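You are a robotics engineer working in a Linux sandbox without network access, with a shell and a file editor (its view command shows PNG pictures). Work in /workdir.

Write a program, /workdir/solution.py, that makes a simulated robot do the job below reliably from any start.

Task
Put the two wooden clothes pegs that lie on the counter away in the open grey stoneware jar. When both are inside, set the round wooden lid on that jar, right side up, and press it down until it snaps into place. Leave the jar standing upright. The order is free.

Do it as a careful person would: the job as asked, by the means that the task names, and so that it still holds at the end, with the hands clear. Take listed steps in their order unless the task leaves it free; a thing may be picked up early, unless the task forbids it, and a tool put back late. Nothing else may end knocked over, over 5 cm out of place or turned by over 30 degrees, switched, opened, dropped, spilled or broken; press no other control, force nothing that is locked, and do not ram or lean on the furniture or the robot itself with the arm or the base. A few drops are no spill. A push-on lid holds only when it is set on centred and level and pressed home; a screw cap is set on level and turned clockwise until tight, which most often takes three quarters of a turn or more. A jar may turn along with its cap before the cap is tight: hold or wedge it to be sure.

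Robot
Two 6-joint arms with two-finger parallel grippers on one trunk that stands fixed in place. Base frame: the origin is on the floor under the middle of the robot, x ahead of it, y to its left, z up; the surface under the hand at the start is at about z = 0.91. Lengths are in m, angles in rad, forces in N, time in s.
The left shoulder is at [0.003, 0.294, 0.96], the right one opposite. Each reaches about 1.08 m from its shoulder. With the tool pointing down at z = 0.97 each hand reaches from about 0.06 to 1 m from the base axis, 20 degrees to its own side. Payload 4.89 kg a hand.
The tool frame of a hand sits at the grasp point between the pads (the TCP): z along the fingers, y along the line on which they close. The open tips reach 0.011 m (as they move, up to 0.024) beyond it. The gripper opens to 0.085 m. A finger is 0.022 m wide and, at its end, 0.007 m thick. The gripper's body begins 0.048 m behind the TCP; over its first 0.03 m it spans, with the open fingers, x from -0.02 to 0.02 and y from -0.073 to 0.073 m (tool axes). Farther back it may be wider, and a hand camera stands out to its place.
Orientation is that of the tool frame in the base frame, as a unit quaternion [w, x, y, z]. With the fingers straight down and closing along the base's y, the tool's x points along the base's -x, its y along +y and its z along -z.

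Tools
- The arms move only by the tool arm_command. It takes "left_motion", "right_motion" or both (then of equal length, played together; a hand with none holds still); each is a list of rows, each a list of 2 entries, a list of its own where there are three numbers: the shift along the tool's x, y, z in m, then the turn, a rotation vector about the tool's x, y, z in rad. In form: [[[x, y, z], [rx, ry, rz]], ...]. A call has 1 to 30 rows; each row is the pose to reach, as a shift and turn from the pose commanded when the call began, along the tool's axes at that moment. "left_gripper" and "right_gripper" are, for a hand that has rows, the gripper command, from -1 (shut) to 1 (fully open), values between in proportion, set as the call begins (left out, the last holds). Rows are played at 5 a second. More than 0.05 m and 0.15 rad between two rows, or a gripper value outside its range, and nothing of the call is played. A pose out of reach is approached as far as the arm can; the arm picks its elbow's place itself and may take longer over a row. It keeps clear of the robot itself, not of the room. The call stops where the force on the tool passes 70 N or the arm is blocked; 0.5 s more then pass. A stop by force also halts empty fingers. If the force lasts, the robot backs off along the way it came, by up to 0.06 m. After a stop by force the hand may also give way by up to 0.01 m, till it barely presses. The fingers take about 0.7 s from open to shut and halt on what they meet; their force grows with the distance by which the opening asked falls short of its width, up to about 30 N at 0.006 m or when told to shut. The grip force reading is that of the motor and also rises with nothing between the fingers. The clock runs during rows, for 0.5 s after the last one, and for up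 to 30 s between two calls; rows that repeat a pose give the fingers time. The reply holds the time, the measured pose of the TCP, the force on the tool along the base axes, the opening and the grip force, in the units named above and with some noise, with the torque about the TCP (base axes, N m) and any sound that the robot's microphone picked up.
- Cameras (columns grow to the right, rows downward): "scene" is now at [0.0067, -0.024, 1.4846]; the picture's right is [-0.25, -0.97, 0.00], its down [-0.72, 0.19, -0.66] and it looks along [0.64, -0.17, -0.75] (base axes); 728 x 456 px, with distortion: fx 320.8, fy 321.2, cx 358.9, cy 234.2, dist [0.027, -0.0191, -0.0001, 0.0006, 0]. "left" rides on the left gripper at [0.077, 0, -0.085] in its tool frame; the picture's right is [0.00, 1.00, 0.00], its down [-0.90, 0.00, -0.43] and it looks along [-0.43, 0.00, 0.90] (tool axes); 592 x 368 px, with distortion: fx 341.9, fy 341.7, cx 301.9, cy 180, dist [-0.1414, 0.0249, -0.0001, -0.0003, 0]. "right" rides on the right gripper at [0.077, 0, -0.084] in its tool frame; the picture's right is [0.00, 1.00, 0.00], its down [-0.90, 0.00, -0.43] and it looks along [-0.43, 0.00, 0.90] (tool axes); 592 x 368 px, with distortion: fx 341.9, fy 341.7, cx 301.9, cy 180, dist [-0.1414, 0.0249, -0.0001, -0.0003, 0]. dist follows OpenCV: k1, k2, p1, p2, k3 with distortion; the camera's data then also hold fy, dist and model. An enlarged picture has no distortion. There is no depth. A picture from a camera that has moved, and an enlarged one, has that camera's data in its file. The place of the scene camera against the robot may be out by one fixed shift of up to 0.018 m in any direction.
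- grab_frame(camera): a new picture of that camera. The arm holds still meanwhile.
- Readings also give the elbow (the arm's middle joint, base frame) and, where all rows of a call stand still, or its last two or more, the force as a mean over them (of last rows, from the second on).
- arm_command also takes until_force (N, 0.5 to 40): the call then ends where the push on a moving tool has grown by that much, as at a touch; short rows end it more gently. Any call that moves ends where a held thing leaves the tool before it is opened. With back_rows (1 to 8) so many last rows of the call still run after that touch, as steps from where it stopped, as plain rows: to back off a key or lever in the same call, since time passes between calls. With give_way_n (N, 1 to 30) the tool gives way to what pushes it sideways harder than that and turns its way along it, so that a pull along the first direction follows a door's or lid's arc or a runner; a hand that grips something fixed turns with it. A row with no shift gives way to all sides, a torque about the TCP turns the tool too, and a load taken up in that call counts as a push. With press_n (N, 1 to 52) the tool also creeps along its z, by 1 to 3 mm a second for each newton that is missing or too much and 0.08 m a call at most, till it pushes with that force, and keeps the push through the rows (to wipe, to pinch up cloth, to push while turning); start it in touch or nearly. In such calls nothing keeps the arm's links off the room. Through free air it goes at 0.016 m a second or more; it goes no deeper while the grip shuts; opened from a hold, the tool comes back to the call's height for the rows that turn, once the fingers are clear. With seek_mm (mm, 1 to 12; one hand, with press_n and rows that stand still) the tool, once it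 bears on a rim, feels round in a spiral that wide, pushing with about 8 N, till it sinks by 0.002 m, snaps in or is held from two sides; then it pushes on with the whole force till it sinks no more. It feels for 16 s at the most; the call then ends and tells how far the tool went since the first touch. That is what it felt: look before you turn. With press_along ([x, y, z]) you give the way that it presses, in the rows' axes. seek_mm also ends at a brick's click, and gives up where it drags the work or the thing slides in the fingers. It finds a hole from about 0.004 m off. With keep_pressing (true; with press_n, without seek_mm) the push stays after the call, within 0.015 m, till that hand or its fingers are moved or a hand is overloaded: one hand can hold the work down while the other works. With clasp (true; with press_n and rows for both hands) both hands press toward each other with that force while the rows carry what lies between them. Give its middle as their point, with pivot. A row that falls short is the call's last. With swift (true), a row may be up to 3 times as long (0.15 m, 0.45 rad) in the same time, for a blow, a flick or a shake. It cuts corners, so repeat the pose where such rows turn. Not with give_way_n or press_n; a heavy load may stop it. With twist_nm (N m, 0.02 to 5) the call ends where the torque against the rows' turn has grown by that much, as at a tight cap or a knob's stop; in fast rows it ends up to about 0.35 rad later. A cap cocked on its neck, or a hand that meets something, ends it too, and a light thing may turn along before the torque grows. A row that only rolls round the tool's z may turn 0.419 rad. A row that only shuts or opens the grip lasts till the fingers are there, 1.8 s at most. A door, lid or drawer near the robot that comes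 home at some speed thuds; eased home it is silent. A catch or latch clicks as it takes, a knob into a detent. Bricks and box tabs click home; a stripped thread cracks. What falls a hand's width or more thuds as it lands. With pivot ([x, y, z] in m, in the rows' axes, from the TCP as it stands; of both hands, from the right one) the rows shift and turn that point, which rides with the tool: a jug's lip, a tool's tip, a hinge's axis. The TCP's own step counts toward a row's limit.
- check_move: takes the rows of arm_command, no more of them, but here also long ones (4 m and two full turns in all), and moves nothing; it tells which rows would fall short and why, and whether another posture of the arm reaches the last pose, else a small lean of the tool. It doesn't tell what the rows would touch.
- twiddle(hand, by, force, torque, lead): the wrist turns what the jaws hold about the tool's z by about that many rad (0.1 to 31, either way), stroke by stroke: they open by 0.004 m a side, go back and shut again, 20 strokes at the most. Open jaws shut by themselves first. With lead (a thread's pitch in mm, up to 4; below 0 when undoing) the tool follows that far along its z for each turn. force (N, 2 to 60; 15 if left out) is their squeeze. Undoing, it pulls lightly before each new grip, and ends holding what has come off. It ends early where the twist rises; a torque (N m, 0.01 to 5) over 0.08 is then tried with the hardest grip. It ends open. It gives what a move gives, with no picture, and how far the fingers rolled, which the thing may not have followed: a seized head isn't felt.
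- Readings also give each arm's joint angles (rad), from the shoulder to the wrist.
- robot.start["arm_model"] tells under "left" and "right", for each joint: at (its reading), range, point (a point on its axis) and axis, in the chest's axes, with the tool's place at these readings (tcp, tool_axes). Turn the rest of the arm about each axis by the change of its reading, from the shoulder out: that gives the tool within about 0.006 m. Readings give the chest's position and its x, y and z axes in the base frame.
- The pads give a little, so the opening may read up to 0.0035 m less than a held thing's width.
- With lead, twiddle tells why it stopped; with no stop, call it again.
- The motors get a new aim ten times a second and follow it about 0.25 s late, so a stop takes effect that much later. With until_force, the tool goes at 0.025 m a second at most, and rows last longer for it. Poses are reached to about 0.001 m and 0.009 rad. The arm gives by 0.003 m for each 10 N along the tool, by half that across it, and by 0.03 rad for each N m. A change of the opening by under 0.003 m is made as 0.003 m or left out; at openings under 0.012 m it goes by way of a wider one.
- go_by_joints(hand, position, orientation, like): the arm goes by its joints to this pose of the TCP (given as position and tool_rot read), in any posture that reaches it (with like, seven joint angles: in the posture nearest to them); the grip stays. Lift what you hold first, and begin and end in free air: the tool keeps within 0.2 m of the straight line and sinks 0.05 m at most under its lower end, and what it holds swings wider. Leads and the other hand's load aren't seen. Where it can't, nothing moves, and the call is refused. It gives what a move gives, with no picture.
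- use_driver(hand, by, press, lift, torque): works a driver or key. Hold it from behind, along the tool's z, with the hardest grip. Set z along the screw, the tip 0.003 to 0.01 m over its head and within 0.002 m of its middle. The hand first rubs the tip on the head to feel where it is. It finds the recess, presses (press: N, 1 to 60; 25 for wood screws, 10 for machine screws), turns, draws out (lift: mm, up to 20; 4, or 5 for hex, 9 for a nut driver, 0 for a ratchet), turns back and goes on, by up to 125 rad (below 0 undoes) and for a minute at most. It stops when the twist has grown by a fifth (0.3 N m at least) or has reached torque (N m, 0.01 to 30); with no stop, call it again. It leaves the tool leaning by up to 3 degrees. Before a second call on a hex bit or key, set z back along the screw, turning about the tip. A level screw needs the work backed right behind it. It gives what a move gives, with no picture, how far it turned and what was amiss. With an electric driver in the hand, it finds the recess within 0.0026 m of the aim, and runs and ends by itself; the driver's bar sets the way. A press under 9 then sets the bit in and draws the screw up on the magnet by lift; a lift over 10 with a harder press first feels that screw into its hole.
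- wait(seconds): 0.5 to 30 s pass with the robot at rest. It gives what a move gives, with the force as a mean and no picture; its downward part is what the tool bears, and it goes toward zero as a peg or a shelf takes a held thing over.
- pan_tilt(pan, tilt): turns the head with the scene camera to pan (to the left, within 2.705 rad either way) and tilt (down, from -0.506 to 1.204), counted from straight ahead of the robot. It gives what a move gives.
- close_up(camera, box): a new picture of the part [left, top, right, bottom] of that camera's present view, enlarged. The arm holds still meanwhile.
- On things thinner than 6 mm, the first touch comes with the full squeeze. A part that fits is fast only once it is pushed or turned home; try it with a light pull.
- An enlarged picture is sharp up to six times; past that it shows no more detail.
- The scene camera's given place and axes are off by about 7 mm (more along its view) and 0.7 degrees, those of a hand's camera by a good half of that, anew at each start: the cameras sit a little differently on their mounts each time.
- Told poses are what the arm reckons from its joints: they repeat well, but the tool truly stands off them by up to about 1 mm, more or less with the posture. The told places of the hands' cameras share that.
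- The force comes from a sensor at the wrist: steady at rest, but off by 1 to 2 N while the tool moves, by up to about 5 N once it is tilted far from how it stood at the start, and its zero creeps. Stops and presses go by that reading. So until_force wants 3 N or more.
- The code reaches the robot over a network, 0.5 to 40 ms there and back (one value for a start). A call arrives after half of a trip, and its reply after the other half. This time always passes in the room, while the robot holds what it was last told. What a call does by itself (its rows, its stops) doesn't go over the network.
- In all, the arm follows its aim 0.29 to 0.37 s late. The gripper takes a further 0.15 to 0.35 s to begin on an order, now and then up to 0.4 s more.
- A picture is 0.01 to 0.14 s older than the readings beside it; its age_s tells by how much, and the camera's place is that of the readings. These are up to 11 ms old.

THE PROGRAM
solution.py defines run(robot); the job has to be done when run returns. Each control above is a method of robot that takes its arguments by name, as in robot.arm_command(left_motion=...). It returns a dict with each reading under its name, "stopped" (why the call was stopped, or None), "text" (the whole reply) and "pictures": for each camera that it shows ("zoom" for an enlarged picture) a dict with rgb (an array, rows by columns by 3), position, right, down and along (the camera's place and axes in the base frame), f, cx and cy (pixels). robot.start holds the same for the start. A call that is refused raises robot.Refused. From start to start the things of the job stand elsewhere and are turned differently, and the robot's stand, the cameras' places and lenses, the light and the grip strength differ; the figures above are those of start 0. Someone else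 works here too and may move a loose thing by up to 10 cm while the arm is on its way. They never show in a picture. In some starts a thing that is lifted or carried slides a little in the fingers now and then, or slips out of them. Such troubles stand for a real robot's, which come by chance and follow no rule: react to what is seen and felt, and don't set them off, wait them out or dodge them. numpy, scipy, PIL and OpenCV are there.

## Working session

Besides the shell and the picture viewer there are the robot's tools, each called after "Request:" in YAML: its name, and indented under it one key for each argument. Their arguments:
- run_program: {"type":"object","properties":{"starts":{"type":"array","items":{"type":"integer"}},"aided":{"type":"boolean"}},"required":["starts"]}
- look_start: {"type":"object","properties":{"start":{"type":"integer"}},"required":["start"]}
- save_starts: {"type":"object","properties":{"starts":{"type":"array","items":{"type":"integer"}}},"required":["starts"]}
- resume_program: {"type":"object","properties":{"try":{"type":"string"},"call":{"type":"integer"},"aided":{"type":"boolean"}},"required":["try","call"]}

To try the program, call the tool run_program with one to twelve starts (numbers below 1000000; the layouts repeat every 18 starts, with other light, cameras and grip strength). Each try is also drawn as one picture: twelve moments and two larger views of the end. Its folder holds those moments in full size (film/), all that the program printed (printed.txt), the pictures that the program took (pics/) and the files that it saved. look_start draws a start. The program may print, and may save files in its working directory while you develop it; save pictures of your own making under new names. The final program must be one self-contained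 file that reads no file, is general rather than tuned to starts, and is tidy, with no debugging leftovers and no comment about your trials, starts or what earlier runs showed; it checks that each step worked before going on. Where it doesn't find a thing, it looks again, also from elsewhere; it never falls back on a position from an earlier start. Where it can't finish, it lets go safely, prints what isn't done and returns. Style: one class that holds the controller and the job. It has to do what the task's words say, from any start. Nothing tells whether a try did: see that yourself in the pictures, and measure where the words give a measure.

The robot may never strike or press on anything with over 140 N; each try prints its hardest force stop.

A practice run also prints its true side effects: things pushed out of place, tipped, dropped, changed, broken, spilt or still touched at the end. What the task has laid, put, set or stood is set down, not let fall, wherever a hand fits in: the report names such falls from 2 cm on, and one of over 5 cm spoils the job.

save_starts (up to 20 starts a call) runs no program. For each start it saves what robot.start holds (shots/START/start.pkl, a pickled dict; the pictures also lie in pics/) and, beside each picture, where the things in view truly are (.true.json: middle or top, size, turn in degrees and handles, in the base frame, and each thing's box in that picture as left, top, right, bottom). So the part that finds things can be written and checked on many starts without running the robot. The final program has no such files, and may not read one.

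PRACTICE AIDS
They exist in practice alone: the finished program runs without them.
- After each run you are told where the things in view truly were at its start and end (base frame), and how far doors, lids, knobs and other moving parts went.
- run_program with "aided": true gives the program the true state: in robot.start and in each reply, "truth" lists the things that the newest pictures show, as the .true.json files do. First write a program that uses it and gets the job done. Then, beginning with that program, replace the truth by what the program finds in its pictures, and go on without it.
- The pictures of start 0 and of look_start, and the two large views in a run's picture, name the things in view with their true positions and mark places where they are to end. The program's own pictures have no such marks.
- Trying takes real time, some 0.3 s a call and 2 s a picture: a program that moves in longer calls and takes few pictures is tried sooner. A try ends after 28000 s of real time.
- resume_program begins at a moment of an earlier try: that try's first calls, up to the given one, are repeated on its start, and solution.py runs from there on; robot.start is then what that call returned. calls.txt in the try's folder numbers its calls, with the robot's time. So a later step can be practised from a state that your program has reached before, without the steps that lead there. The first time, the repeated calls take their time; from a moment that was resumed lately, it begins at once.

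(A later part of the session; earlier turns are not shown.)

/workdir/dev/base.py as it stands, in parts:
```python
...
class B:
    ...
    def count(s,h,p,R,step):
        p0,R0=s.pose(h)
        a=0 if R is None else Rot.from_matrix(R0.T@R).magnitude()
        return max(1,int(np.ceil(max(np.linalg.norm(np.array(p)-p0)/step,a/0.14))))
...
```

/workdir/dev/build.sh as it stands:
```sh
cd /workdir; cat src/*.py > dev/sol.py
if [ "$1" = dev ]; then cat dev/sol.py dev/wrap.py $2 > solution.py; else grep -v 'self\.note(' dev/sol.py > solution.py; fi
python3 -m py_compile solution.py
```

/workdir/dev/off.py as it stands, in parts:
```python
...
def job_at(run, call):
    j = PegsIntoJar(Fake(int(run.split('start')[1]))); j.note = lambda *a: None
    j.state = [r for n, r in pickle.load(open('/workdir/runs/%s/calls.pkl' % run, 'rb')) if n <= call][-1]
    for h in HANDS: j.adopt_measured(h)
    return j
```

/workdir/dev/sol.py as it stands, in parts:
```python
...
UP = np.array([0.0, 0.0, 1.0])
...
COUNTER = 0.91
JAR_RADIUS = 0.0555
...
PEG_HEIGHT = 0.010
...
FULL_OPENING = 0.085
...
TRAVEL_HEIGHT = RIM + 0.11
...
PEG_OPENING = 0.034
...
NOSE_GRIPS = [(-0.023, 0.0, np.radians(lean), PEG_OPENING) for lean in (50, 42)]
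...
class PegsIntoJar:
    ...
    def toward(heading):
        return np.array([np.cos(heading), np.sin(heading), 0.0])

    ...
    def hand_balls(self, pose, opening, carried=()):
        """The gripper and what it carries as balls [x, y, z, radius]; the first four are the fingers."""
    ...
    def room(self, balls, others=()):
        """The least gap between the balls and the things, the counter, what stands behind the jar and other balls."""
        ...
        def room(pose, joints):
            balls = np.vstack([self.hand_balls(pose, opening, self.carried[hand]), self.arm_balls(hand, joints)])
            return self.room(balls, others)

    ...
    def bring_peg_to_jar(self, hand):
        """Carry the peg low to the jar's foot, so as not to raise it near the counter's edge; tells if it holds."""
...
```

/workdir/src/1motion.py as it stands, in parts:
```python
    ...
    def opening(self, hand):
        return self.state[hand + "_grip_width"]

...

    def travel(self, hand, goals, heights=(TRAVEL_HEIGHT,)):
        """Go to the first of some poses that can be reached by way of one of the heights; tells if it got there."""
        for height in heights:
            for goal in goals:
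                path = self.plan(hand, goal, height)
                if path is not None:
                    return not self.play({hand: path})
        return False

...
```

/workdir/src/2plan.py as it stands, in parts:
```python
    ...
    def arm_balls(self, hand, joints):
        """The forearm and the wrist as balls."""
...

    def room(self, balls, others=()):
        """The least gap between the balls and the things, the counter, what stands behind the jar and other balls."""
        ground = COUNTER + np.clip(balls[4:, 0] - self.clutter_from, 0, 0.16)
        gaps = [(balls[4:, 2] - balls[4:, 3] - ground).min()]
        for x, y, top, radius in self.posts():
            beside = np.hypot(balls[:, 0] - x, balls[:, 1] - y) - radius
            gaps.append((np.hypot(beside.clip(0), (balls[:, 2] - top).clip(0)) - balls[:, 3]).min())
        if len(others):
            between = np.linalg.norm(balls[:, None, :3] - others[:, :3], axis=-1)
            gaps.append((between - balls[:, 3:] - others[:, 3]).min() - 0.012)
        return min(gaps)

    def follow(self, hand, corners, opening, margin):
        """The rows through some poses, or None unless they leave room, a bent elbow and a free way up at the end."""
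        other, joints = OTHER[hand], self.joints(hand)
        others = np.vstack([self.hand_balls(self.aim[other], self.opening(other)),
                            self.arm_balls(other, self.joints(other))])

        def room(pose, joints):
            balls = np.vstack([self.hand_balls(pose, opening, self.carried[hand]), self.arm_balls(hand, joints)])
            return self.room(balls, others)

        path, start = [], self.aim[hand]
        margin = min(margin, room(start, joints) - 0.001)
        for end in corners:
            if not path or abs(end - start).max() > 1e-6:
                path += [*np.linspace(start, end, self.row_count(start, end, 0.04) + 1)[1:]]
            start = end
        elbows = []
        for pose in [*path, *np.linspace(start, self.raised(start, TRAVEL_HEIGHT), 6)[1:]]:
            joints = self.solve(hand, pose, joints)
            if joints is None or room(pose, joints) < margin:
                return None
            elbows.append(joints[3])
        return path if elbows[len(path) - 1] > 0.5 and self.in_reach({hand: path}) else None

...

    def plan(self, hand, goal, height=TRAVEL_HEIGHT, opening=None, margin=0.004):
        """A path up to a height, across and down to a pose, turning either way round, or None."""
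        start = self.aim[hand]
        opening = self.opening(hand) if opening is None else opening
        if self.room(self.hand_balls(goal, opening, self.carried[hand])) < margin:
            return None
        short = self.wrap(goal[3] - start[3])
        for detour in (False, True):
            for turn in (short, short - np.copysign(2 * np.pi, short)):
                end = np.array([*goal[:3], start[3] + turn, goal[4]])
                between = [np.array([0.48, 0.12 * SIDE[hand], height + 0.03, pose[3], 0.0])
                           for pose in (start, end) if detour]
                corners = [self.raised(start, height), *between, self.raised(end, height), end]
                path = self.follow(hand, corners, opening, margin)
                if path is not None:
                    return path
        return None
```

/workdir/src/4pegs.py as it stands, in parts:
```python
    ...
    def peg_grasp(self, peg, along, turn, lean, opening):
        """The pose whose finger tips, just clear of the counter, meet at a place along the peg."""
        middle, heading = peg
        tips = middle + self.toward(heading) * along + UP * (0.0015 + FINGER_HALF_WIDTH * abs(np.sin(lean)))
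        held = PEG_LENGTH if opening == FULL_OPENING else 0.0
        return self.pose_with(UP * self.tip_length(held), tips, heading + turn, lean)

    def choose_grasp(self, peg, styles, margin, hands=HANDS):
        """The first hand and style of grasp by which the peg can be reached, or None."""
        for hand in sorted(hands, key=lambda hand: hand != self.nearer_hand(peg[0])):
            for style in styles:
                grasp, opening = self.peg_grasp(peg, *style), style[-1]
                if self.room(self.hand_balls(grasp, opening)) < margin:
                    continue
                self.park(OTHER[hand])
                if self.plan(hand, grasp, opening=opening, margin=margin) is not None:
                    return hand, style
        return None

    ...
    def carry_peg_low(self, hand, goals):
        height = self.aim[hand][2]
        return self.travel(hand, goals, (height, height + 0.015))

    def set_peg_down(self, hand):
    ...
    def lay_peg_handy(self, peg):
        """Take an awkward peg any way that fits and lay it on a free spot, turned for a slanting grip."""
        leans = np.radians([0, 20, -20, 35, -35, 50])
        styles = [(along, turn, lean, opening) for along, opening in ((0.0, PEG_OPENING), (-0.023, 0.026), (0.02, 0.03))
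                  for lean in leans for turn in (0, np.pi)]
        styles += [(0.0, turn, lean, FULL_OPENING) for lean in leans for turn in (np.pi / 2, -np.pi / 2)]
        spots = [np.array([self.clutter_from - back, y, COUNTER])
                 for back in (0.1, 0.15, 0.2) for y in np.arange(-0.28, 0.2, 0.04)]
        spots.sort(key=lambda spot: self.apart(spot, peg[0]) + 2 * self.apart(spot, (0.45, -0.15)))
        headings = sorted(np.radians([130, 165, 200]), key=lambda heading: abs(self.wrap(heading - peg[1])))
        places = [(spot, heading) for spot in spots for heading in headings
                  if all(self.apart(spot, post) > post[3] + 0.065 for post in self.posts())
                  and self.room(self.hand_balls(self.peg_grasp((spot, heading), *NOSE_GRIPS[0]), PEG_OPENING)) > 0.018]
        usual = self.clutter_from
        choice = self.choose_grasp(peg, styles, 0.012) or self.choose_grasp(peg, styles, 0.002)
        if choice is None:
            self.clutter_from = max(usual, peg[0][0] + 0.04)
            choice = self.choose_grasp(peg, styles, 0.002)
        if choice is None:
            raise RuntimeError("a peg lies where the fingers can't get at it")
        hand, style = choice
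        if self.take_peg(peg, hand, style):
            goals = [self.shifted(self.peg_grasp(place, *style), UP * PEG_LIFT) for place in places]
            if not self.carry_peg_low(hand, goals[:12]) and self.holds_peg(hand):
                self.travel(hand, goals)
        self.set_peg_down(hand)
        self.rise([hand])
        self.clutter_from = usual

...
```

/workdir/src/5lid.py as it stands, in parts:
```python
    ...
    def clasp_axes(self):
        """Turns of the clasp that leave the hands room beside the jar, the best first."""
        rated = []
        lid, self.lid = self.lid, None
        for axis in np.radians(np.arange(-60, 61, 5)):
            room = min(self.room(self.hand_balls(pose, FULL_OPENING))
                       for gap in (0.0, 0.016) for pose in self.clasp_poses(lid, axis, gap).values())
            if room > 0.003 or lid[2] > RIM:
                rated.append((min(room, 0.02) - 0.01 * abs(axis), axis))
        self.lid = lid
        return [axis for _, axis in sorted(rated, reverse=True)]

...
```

View /workdir/runs/028_start2004/film.png

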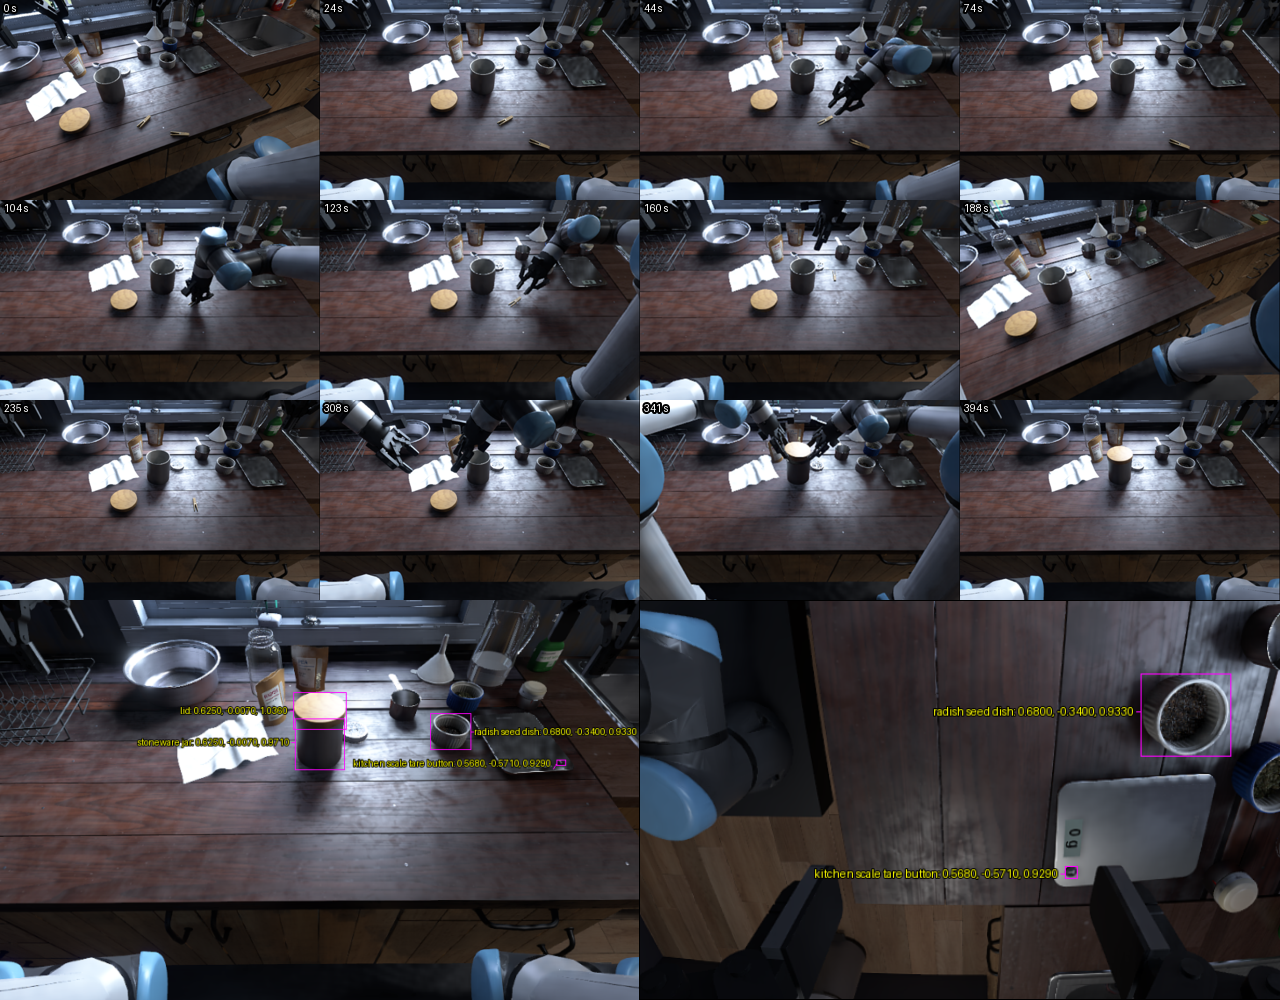

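```bash
cd /workdir && python3 - <<'E'
import sys; sys.path.insert(0,'/workdir/dev')
from off import *
j=job_at('028_start2004',178)
j.jar=np.array([0.5594,-0.0187,1.032]); j.lid=np.array([0.457,0.145,0.9375]); j.clutter_from=0.5595
hand='right'; peg=(np.array([0.625,-0.1799,0.91+0.018]),-0.0675)
body = peg[0] + UP * PEG_HEIGHT / 2 + np.outer([-0.03, -0.01, 0.01, 0.03], j.toward(peg[1]))
j.carried[hand] = [[*local, 0.009] for local in (body - j.aim[hand][:3]) @ j.aim_axes[hand]]
print('start room', j.room(j.hand_balls(j.aim[hand],0.011,j.carried[hand])))
def play(paths, *a, **k):
    cf=j.clutter_from; j.clutter_from=np.inf
    for p in paths['right'][::3]: print(p, round(j.room(j.hand_balls(p,0.011,j.carried[hand])),4))
j.play=play
j.bring_peg_to_jar(hand)
E
for s in 2011 2012; do echo == $s; grep -E '!|take_peg|carry_peg|choose_grasp|hang_peg' runs/028_start$s/log.txt | sed -E 's/jar \[[^]]*\] lid \[[^]]*\] //; s/\| jar.*//' | cut -c1-200; done
```

```text
start room -0.08142243309976893
[ 0.584  -0.1765  0.9532 -0.0663  0.8717] 0.014
[ 0.5731 -0.1762  0.9532 -0.4541  0.8717] 0.014
[ 0.5622 -0.1759  0.9532 -0.8418  0.8717] 0.0078
[ 0.5513 -0.1756  0.9532 -1.2295  0.8717] -0.0165
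[ 0.5404 -0.1754  0.9532 -1.6172  0.8717] -0.0292
[ 0.5295 -0.1751  0.9532 -2.005   0.8717] -0.0227
[ 0.5185 -0.1748  0.9532 -2.3927  0.8717] -0.0005
[ 0.5076 -0.1745  0.9532 -2.7804  0.8717] 0.014
[ 0.4967 -0.1742  0.9532 -3.1681  0.8717] 0.014
[ 0.4858 -0.1739  0.9532 -3.5559  0.8717] 0.014
[ 0.4749 -0.1736  0.9532 -3.9436  0.8717] 0.014
[ 0.464  -0.1733  0.9532 -4.3313  0.8717] 0.014
[ 0.4531 -0.1731  0.9532 -4.719   0.8717] 0.014
[ 0.4422 -0.1728  0.9532 -5.1067  0.8717] 0.014
== 2011
[27 27s] choose_grasp -> ('right', (-0.023, 0.0, 0.8726646259971648, 0.034))
[39 44s] take_peg right -> True TRUE peg [0.379, -0.031, 0.915] y-169 t0 | peg [0.443, -0.494, 0.933] y115 t0 
[41 47s] carry_peg_low right -> True
[49 60s] hang_peg_into_jar right -> True TRUE peg [0.379, -0.031, 0.915] y-169 t0 | peg [0.539, -0.02, 0.924] y127 t90 
[63 73s] choose_grasp -> ('right', (-0.023, 0.0, 0.8726646259971648, 0.034))
[75 92s] take_peg right -> True TRUE peg [0.38, -0.032, 0.933] y-169 t0 
[77 95s] carry_peg_low right -> True
[79 97s]    ! stopped in row 6 (right hand): the held thing left the tool; the commanded  thud 0.0852 0.0000
[79 97s] hang_peg_into_jar right -> False TRUE peg [0.311, -0.065, 0.917] y27 t179 
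[94 113s] choose_grasp -> None
[95 113s] choose_grasp -> ('right', (0.0, 0, 0.0, 0.034))
[107 130s] take_peg right -> True TRUE peg [0.314, -0.073, 0.932] y24 t180 
[109 132s]    ! stopped in row 7 (right hand): the held thing left the tool; the commanded   0.0852 0.0000
[109 132s] carry_peg_low right -> False
[120 144s] choose_grasp -> None
[121 144s] choose_grasp -> ('right', (0.0, 0, 0.0, 0.034))
[133 160s]    ! stopped in row 3 (right hand): the held thing left the tool; the commanded   0.0852 0.0000
[133 160s] take_peg right -> False TRUE peg [0.347, -0.094, 0.915] y-3 t180 
[142 169s] choose_grasp -> ('right', (-0.023, 0.0, 0.7330382858376184, 0.034))
[154 185s] take_peg right -> True TRUE peg [0.347, -0.094, 0.933] y-4 t180 
[156 188s]    ! stopped in row 9 (right hand): the held thing left the tool; the commanded   0.0852 0.0000
[156 188s] carry_peg_low right -> False
[165 197s] choose_grasp -> ('right', (-0.023, 0.0, 0.8726646259971648, 0.034))
[177 215s] take_peg right -> True TRUE peg [0.403, -0.064, 0.933] y-47 t180 
[179 217s]    ! stopped in row 7 (right hand): the held thing left the tool; the commanded  thud 0.0852 0.0000
[179 217s] hang_peg_into_jar right -> False TRUE peg [0.574, -0.288, 0.927] y-151 t164 
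[192 227s] choose_grasp -> ('right', (-0.023, 0.0, 0.8726646259971648, 0.034))
[204 244s]    ! stopped in row 3 (right hand): the held thing left the tool; the commanded   0.0852 0.0000
[204 244s] take_peg right -> False TRUE peg [0.556, -0.246, 0.913] y-136 t90 
[213 253s] choose_grasp -> ('right', (-0.023, 0.0, 0.8726646259971648, 0.034))
[225 270s] take_peg right -> True TRUE peg [0.556, -0.246, 0.93] y-135 t90 
[227 272s] carry_peg_low right -> True
[235 286s] hang_peg_into_jar right -> True TRUE peg [0.565, -0.015, 0.925] y-136 t91 | peg [0.539, -0.021, 0.924] y127 t90 
[323 392s]    ! stopped in row 4 (right hand): the force on the tool changed by as much as  snap 0.0852 0.0304
== 2012
[27 29s] choose_grasp -> ('right', (-0.023, 0.0, 0.8726646259971648, 0.034))
[39 47s] take_peg right -> True TRUE peg [0.416, -0.205, 0.933] y102 t0 | peg [0.27, -0.301, 0.915] y162 t0 
[41 48s] carry_peg_low right -> True
[49 62s] hang_peg_into_jar right -> True TRUE peg [0.556, 0.012, 0.919] y119 t0 | peg [0.27, -0.301, 0.915] y162 t0 
[67 79s] choose_grasp -> None
[68 79s] choose_grasp -> ('right', (0.0, 0, 0.0, 0.034))
[80 97s] take_peg right -> True TRUE peg [0.556, 0.012, 0.919] y119 t0 | peg [0.269, -0.302, 0.934] y161 t0 
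[83 104s] carry_peg_low right -> True
[94 116s] choose_grasp -> ('right', (-0.023, 0.0, 0.8726646259971648, 0.034))
[104 131s] take_peg right -> False TRUE peg [0.556, 0.012, 0.919] y119 t0 | peg [0.487, -0.08, 0.915] y-78 t0 
[113 140s] choose_grasp -> ('right', (-0.023, 0.0, 0.8726646259971648, 0.034))
[125 157s] take_peg right -> True TRUE peg [0.556, 0.012, 0.919] y119 t0 | peg [0.486, -0.08, 0.933] y-79 t0 
[127 158s]    ! stopped in row 4 (right hand): the held thing left the tool; the commanded   0.0853 0.0000
[127 158s] hang_peg_into_jar right -> False TRUE peg [0.556, 0.012, 0.919] y119 t0 | peg [0.517, -0.075, 0.915] y-60 t0 
[140 172s] choose_grasp -> None
[141 172s] choose_grasp -> ('right', (-0.023, 3.141592653589793, -0.3490658503988659, 0.026))
[154 195s] take_peg right -> True TRUE peg [0.556, 0.012, 0.919] y119 t0 | peg [0.516, -0.075, 0.933] y-60 t0 
[156 197s]    ! stopped in row 4 (right hand): the held thing left the tool; the commanded   0.0853 0.0000
[156 197s] carry_peg_low right -> False
[165 206s] choose_grasp -> ('right', (-0.023, 0.0, 0.8726646259971648, 0.034))
[178 226s] take_peg right -> True TRUE peg [0.556, 0.012, 0.919] y119 t0 | peg [0.461, -0.156, 0.933] y-56 t0 
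[180 228s] carry_peg_low right -> True
[181 228s]    ! stopped in row 1 (right hand): the held thing left the tool; the commanded   0.0853 0.0000
[190 237s] choose_grasp -> ('right', (-0.023, 0.0, 0.8726646259971648, 0.034))
[202 255s] take_peg right -> True TRUE peg [0.556, 0.012, 0.919] y119 t0 | peg [0.454, -0.119, 0.933] y-59 t0 
[208 266s]    ! stopped in row 13 (right hand): the force on the tool changed by as much as  0.0853 0.0108
[211 270s] hang_peg_into_jar right -> True TRUE peg [0.557, 0.013, 0.919] y120 t0 | peg [0.529, -0.001, 0.917] y-83 t90 
[299 380s]    ! stopped in row 4 (right hand): the force on the tool changed by as much as   0.0853 0.0296
[300 382s]    !  snap 0.0853 0.0304
```

```bash
cd /workdir && cp -r src src_028 && python3 - <<'E'
def sub(f, a, b):
    s=open(f).read(); assert s.count(a)==1,(f,a,s.count(a)); open(f,'w').write(s.replace(a,b))
f='src/2plan.py'
sub(f,'''    def room(self, balls, others=()):
        """The least gap between the balls and the things, the counter, what stands behind the jar and other balls."""
        ground = COUNTER + np.clip(balls[4:, 0] - self.clutter_from, 0, 0.16)
        gaps = [(balls[4:, 2] - balls[4:, 3] - ground).min()]
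''','''    def gaps(self, balls, others=()):
        """The gaps between the balls and the counter with what stands behind the jar, each thing and other balls."""
        ground = COUNTER + np.clip(balls[4:, 0] - self.clutter_from, 0, 0.16)
        gaps = [*(balls[4:, 2] - balls[4:, 3] - ground)]
''')
sub(f,'''        return min(gaps)
''','''        return np.array(gaps)

    def room(self, pose, opening, carried=()):
        """The least gap around a hand."""
        return self.gaps(self.hand_balls(pose, opening, carried)).min()
''')
sub(f,'''        def room(pose, joints):
            balls = np.vstack([self.hand_balls(pose, opening, self.carried[hand]), self.arm_balls(hand, joints)])
            return self.room(balls, others)
''','''        def gaps(pose, joints):
            balls = np.vstack([self.hand_balls(pose, opening, self.carried[hand]), self.arm_balls(hand, joints)])
            return self.gaps(balls, others)
''')
sub(f,'''        margin = min(margin, room(start, joints) - 0.001)
''','''        least = np.minimum(margin, gaps(start, joints) - 0.001)
''')
sub(f,'''room(pose, joints) < margin:''','''np.any(gaps(pose, joints) < least):''')
sub(f,'''self.room(self.hand_balls(goal, opening, self.carried[hand]))''','''self.room(goal, opening, self.carried[hand])''')
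f='src/4pegs.py'
sub(f,'''self.room(self.hand_balls(grasp, opening))''','''self.room(grasp, opening)''')
sub(f,'''self.room(self.hand_balls(self.peg_grasp((spot, heading), *NOSE_GRIPS[0]), PEG_OPENING))''','''self.room(self.peg_grasp((spot, heading), *NOSE_GRIPS[0]), PEG_OPENING)''')
sub(f,'''        height = self.aim[hand][2]
        return self.travel(hand, goals, (height, height + 0.015))
''','''        """Carry the peg just over the counter, unless it is among the things behind the jar; tells if it got there."""
        x, _, height = self.aim[hand][:3]
        return x < self.jar[0] + JAR_RADIUS and self.travel(hand, goals, (height, height + 0.015), 0.01)
''')
f='src/5lid.py'
sub(f,'''self.room(self.hand_balls(pose, FULL_OPENING))''','''self.room(pose, FULL_OPENING)''')
f='src/1motion.py'
sub(f,'''    def travel(self, hand, goals, heights=(TRAVEL_HEIGHT,)):''','''    def travel(self, hand, goals, heights=(TRAVEL_HEIGHT,), margin=0.004):''')
sub(f,'''self.plan(hand, goal, height)''','''self.plan(hand, goal, height, self.opening(hand), margin)''')
f='src/2plan.py'
sub(f,'''    def plan(self, hand, goal, height=TRAVEL_HEIGHT, opening=None, margin=0.004):''','''    def plan(self, hand, goal, height, opening, margin):''')
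sub(f,'''        opening = self.opening(hand) if opening is None else opening
''','')
sub('src/4pegs.py','''self.plan(hand, grasp, opening=opening, margin=margin)''','''self.plan(hand, grasp, TRAVEL_HEIGHT, opening, margin)''')
E
grep -n 'self.room(\|self.plan(' src/*.py; sh dev/build.sh dev
python3 - <<'E'
import sys; sys.path.insert(0,'/workdir/dev')
from off import *
j=job_at('028_start2004',178)
j.jar=np.array([0.5594,-0.0187,1.032]); j.lid=np.array([0.457,0.145,0.9375]); j.clutter_from=0.5595
hand='right'; peg=(np.array([0.625,-0.1799,0.91+0.018]),-0.0675)
body = peg[0] + UP * PEG_HEIGHT / 2 + np.outer([-0.03, -0.01, 0.01, 0.03], j.toward(peg[1]))
j.carried[hand] = [[*local, 0.009] for local in (body - j.aim[hand][:3]) @ j.aim_axes[hand]]
def play(paths, *a, **k):
    cf=j.clutter_from; j.clutter_from=np.inf
    for p in paths['right'][::3]: print(p, round(j.room(p,0.011,j.carried[hand]),4))
j.play=play
import time; t=time.time(); print(j.bring_peg_to_jar(hand), time.time()-t)
E
```

```text
src/1motion.py:131:                path = self.plan(hand, goal, height, self.opening(hand), margin)
src/2plan.py:119:        if self.room(goal, opening, self.carried[hand]) < margin:
src/4pegs.py:41:                if self.room(grasp, opening) < margin:
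src/4pegs.py:44:                if self.plan(hand, grasp, TRAVEL_HEIGHT, opening, margin) is not None:
src/4pegs.py:102:                  and self.room(self.peg_grasp((spot, heading), *NOSE_GRIPS[0]), PEG_OPENING) > 0.018]
src/5lid.py:40:            room = min(self.room(pose, FULL_OPENING)
[ 0.584  -0.1765  0.9682 -0.0663  0.8717] 0.029
[ 0.5394 -0.1523  0.9811 -0.0663  0.4981] 0.0173
[ 0.4949 -0.1281  0.9939 -0.0663  0.1245] 0.0118
[ 0.48   -0.12    0.9982 -0.3248  0.    ] 0.0118
[ 0.48   -0.12    0.9982 -0.7126  0.    ] 0.0118
[ 0.48   -0.12    0.9982 -1.1003  0.    ] 0.0118
[ 0.48   -0.12    0.9982 -1.488   0.    ] 0.0118
[ 0.48   -0.12    0.9982 -1.8757  0.    ] 0.0118
[ 0.48   -0.12    0.9982 -2.2634  0.    ] 0.0118
[ 0.48   -0.12    0.9982 -2.6512  0.    ] 0.0118
[ 0.48   -0.12    0.9982 -3.0389  0.    ] 0.0118
[ 0.48   -0.12    0.9982 -3.4266  0.    ] 0.0118
[ 0.48   -0.12    0.9982 -3.8143  0.    ] 0.0118
[ 0.48   -0.12    0.9982 -4.2021  0.    ] 0.0118
[ 0.48   -0.12    0.9982 -4.5898  0.    ] 0.0118
[ 0.48   -0.12    0.9982 -4.9775  0.    ] 0.0118
[ 0.4741 -0.1275  0.9939 -5.236   0.1245] 0.0118
[ 0.4563 -0.1501  0.9811 -5.236   0.4981] 0.0173
[ 0.4385 -0.1727  0.9682 -5.236   0.8717] 0.029
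True 0.38233375549316406
```

```bash
cd /workdir && sed -i 's/return x < self.jar\[0\] + JAR_RADIUS and/return x < self.jar[0] and/' src/4pegs.py && sh dev/build.sh dev && cat dev/odd.py
```

```text
"""One line a run: only what is out of the ordinary."""
import sys, glob, re, numpy as np
for d in sorted(glob.glob('/workdir/runs/%s*' % sys.argv[1])):
    L = open(d + '/log.txt').read().splitlines(); out = []
    lastlid = lastjar = None
    for l in L:
        n = re.match(r'\[(\d+)', l); n = n.group(1) if n else '?'
        if 'left the tool' in l: out.append('SLIP@' + n)
        if 'thud' in l: out.append('thud@' + n)
        if 'blocked' in l or 'passes' in l: out.append('BLOCK@' + n)
        m = re.search(r'\] (take_peg|bring_peg_to_jar|hang_peg_into_jar|clasp_lid|set_lid_on|press_lid|carry_peg_low)( \w+)? -> False', l)
        if m: out.append('no:' + m.group(1) + '@' + n)
        m = re.search(r'\] (lay_peg_handy|drag_lid|take_lid_off)', l)
        if m: out.append(m.group(1) + '@' + n)
        if 'take_peg left -> True' in l: out.append('left@' + n)
        if 'find_peg -> None' in l: out.append('NOPEG@' + n)
        if 'Traceback' in l: out.append('CRASH')
        m = re.search(r'wood in jar (\w+) \S+ (\S+)', l)
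        if m: out.append('w%s%.2f' % (m.group(1)[0], float(m.group(2))))
        m = re.search(r'# (sank|touch|pressed) (\S+)', l)
        if m: out.append('%s %s' % (m.group(1), m.group(2) if m.group(2) == 'None' else '%.1f' % (1000 * float(m.group(2)))))
        m = re.search(r'\| jar \[(\S+), (\S+),', l) or re.search(r'TRUE jar \[(\S+), (\S+),', l)
        if m:
            p = np.array(m.groups(), float)
            if lastjar is not None and np.linalg.norm(p - lastjar) > 0.012: out.append('JARMOVED%.0f@%s' % (1000 * np.linalg.norm(p - lastjar), n))
            lastjar = p
    print(d.split('_start')[1], ' '.join(out))
```

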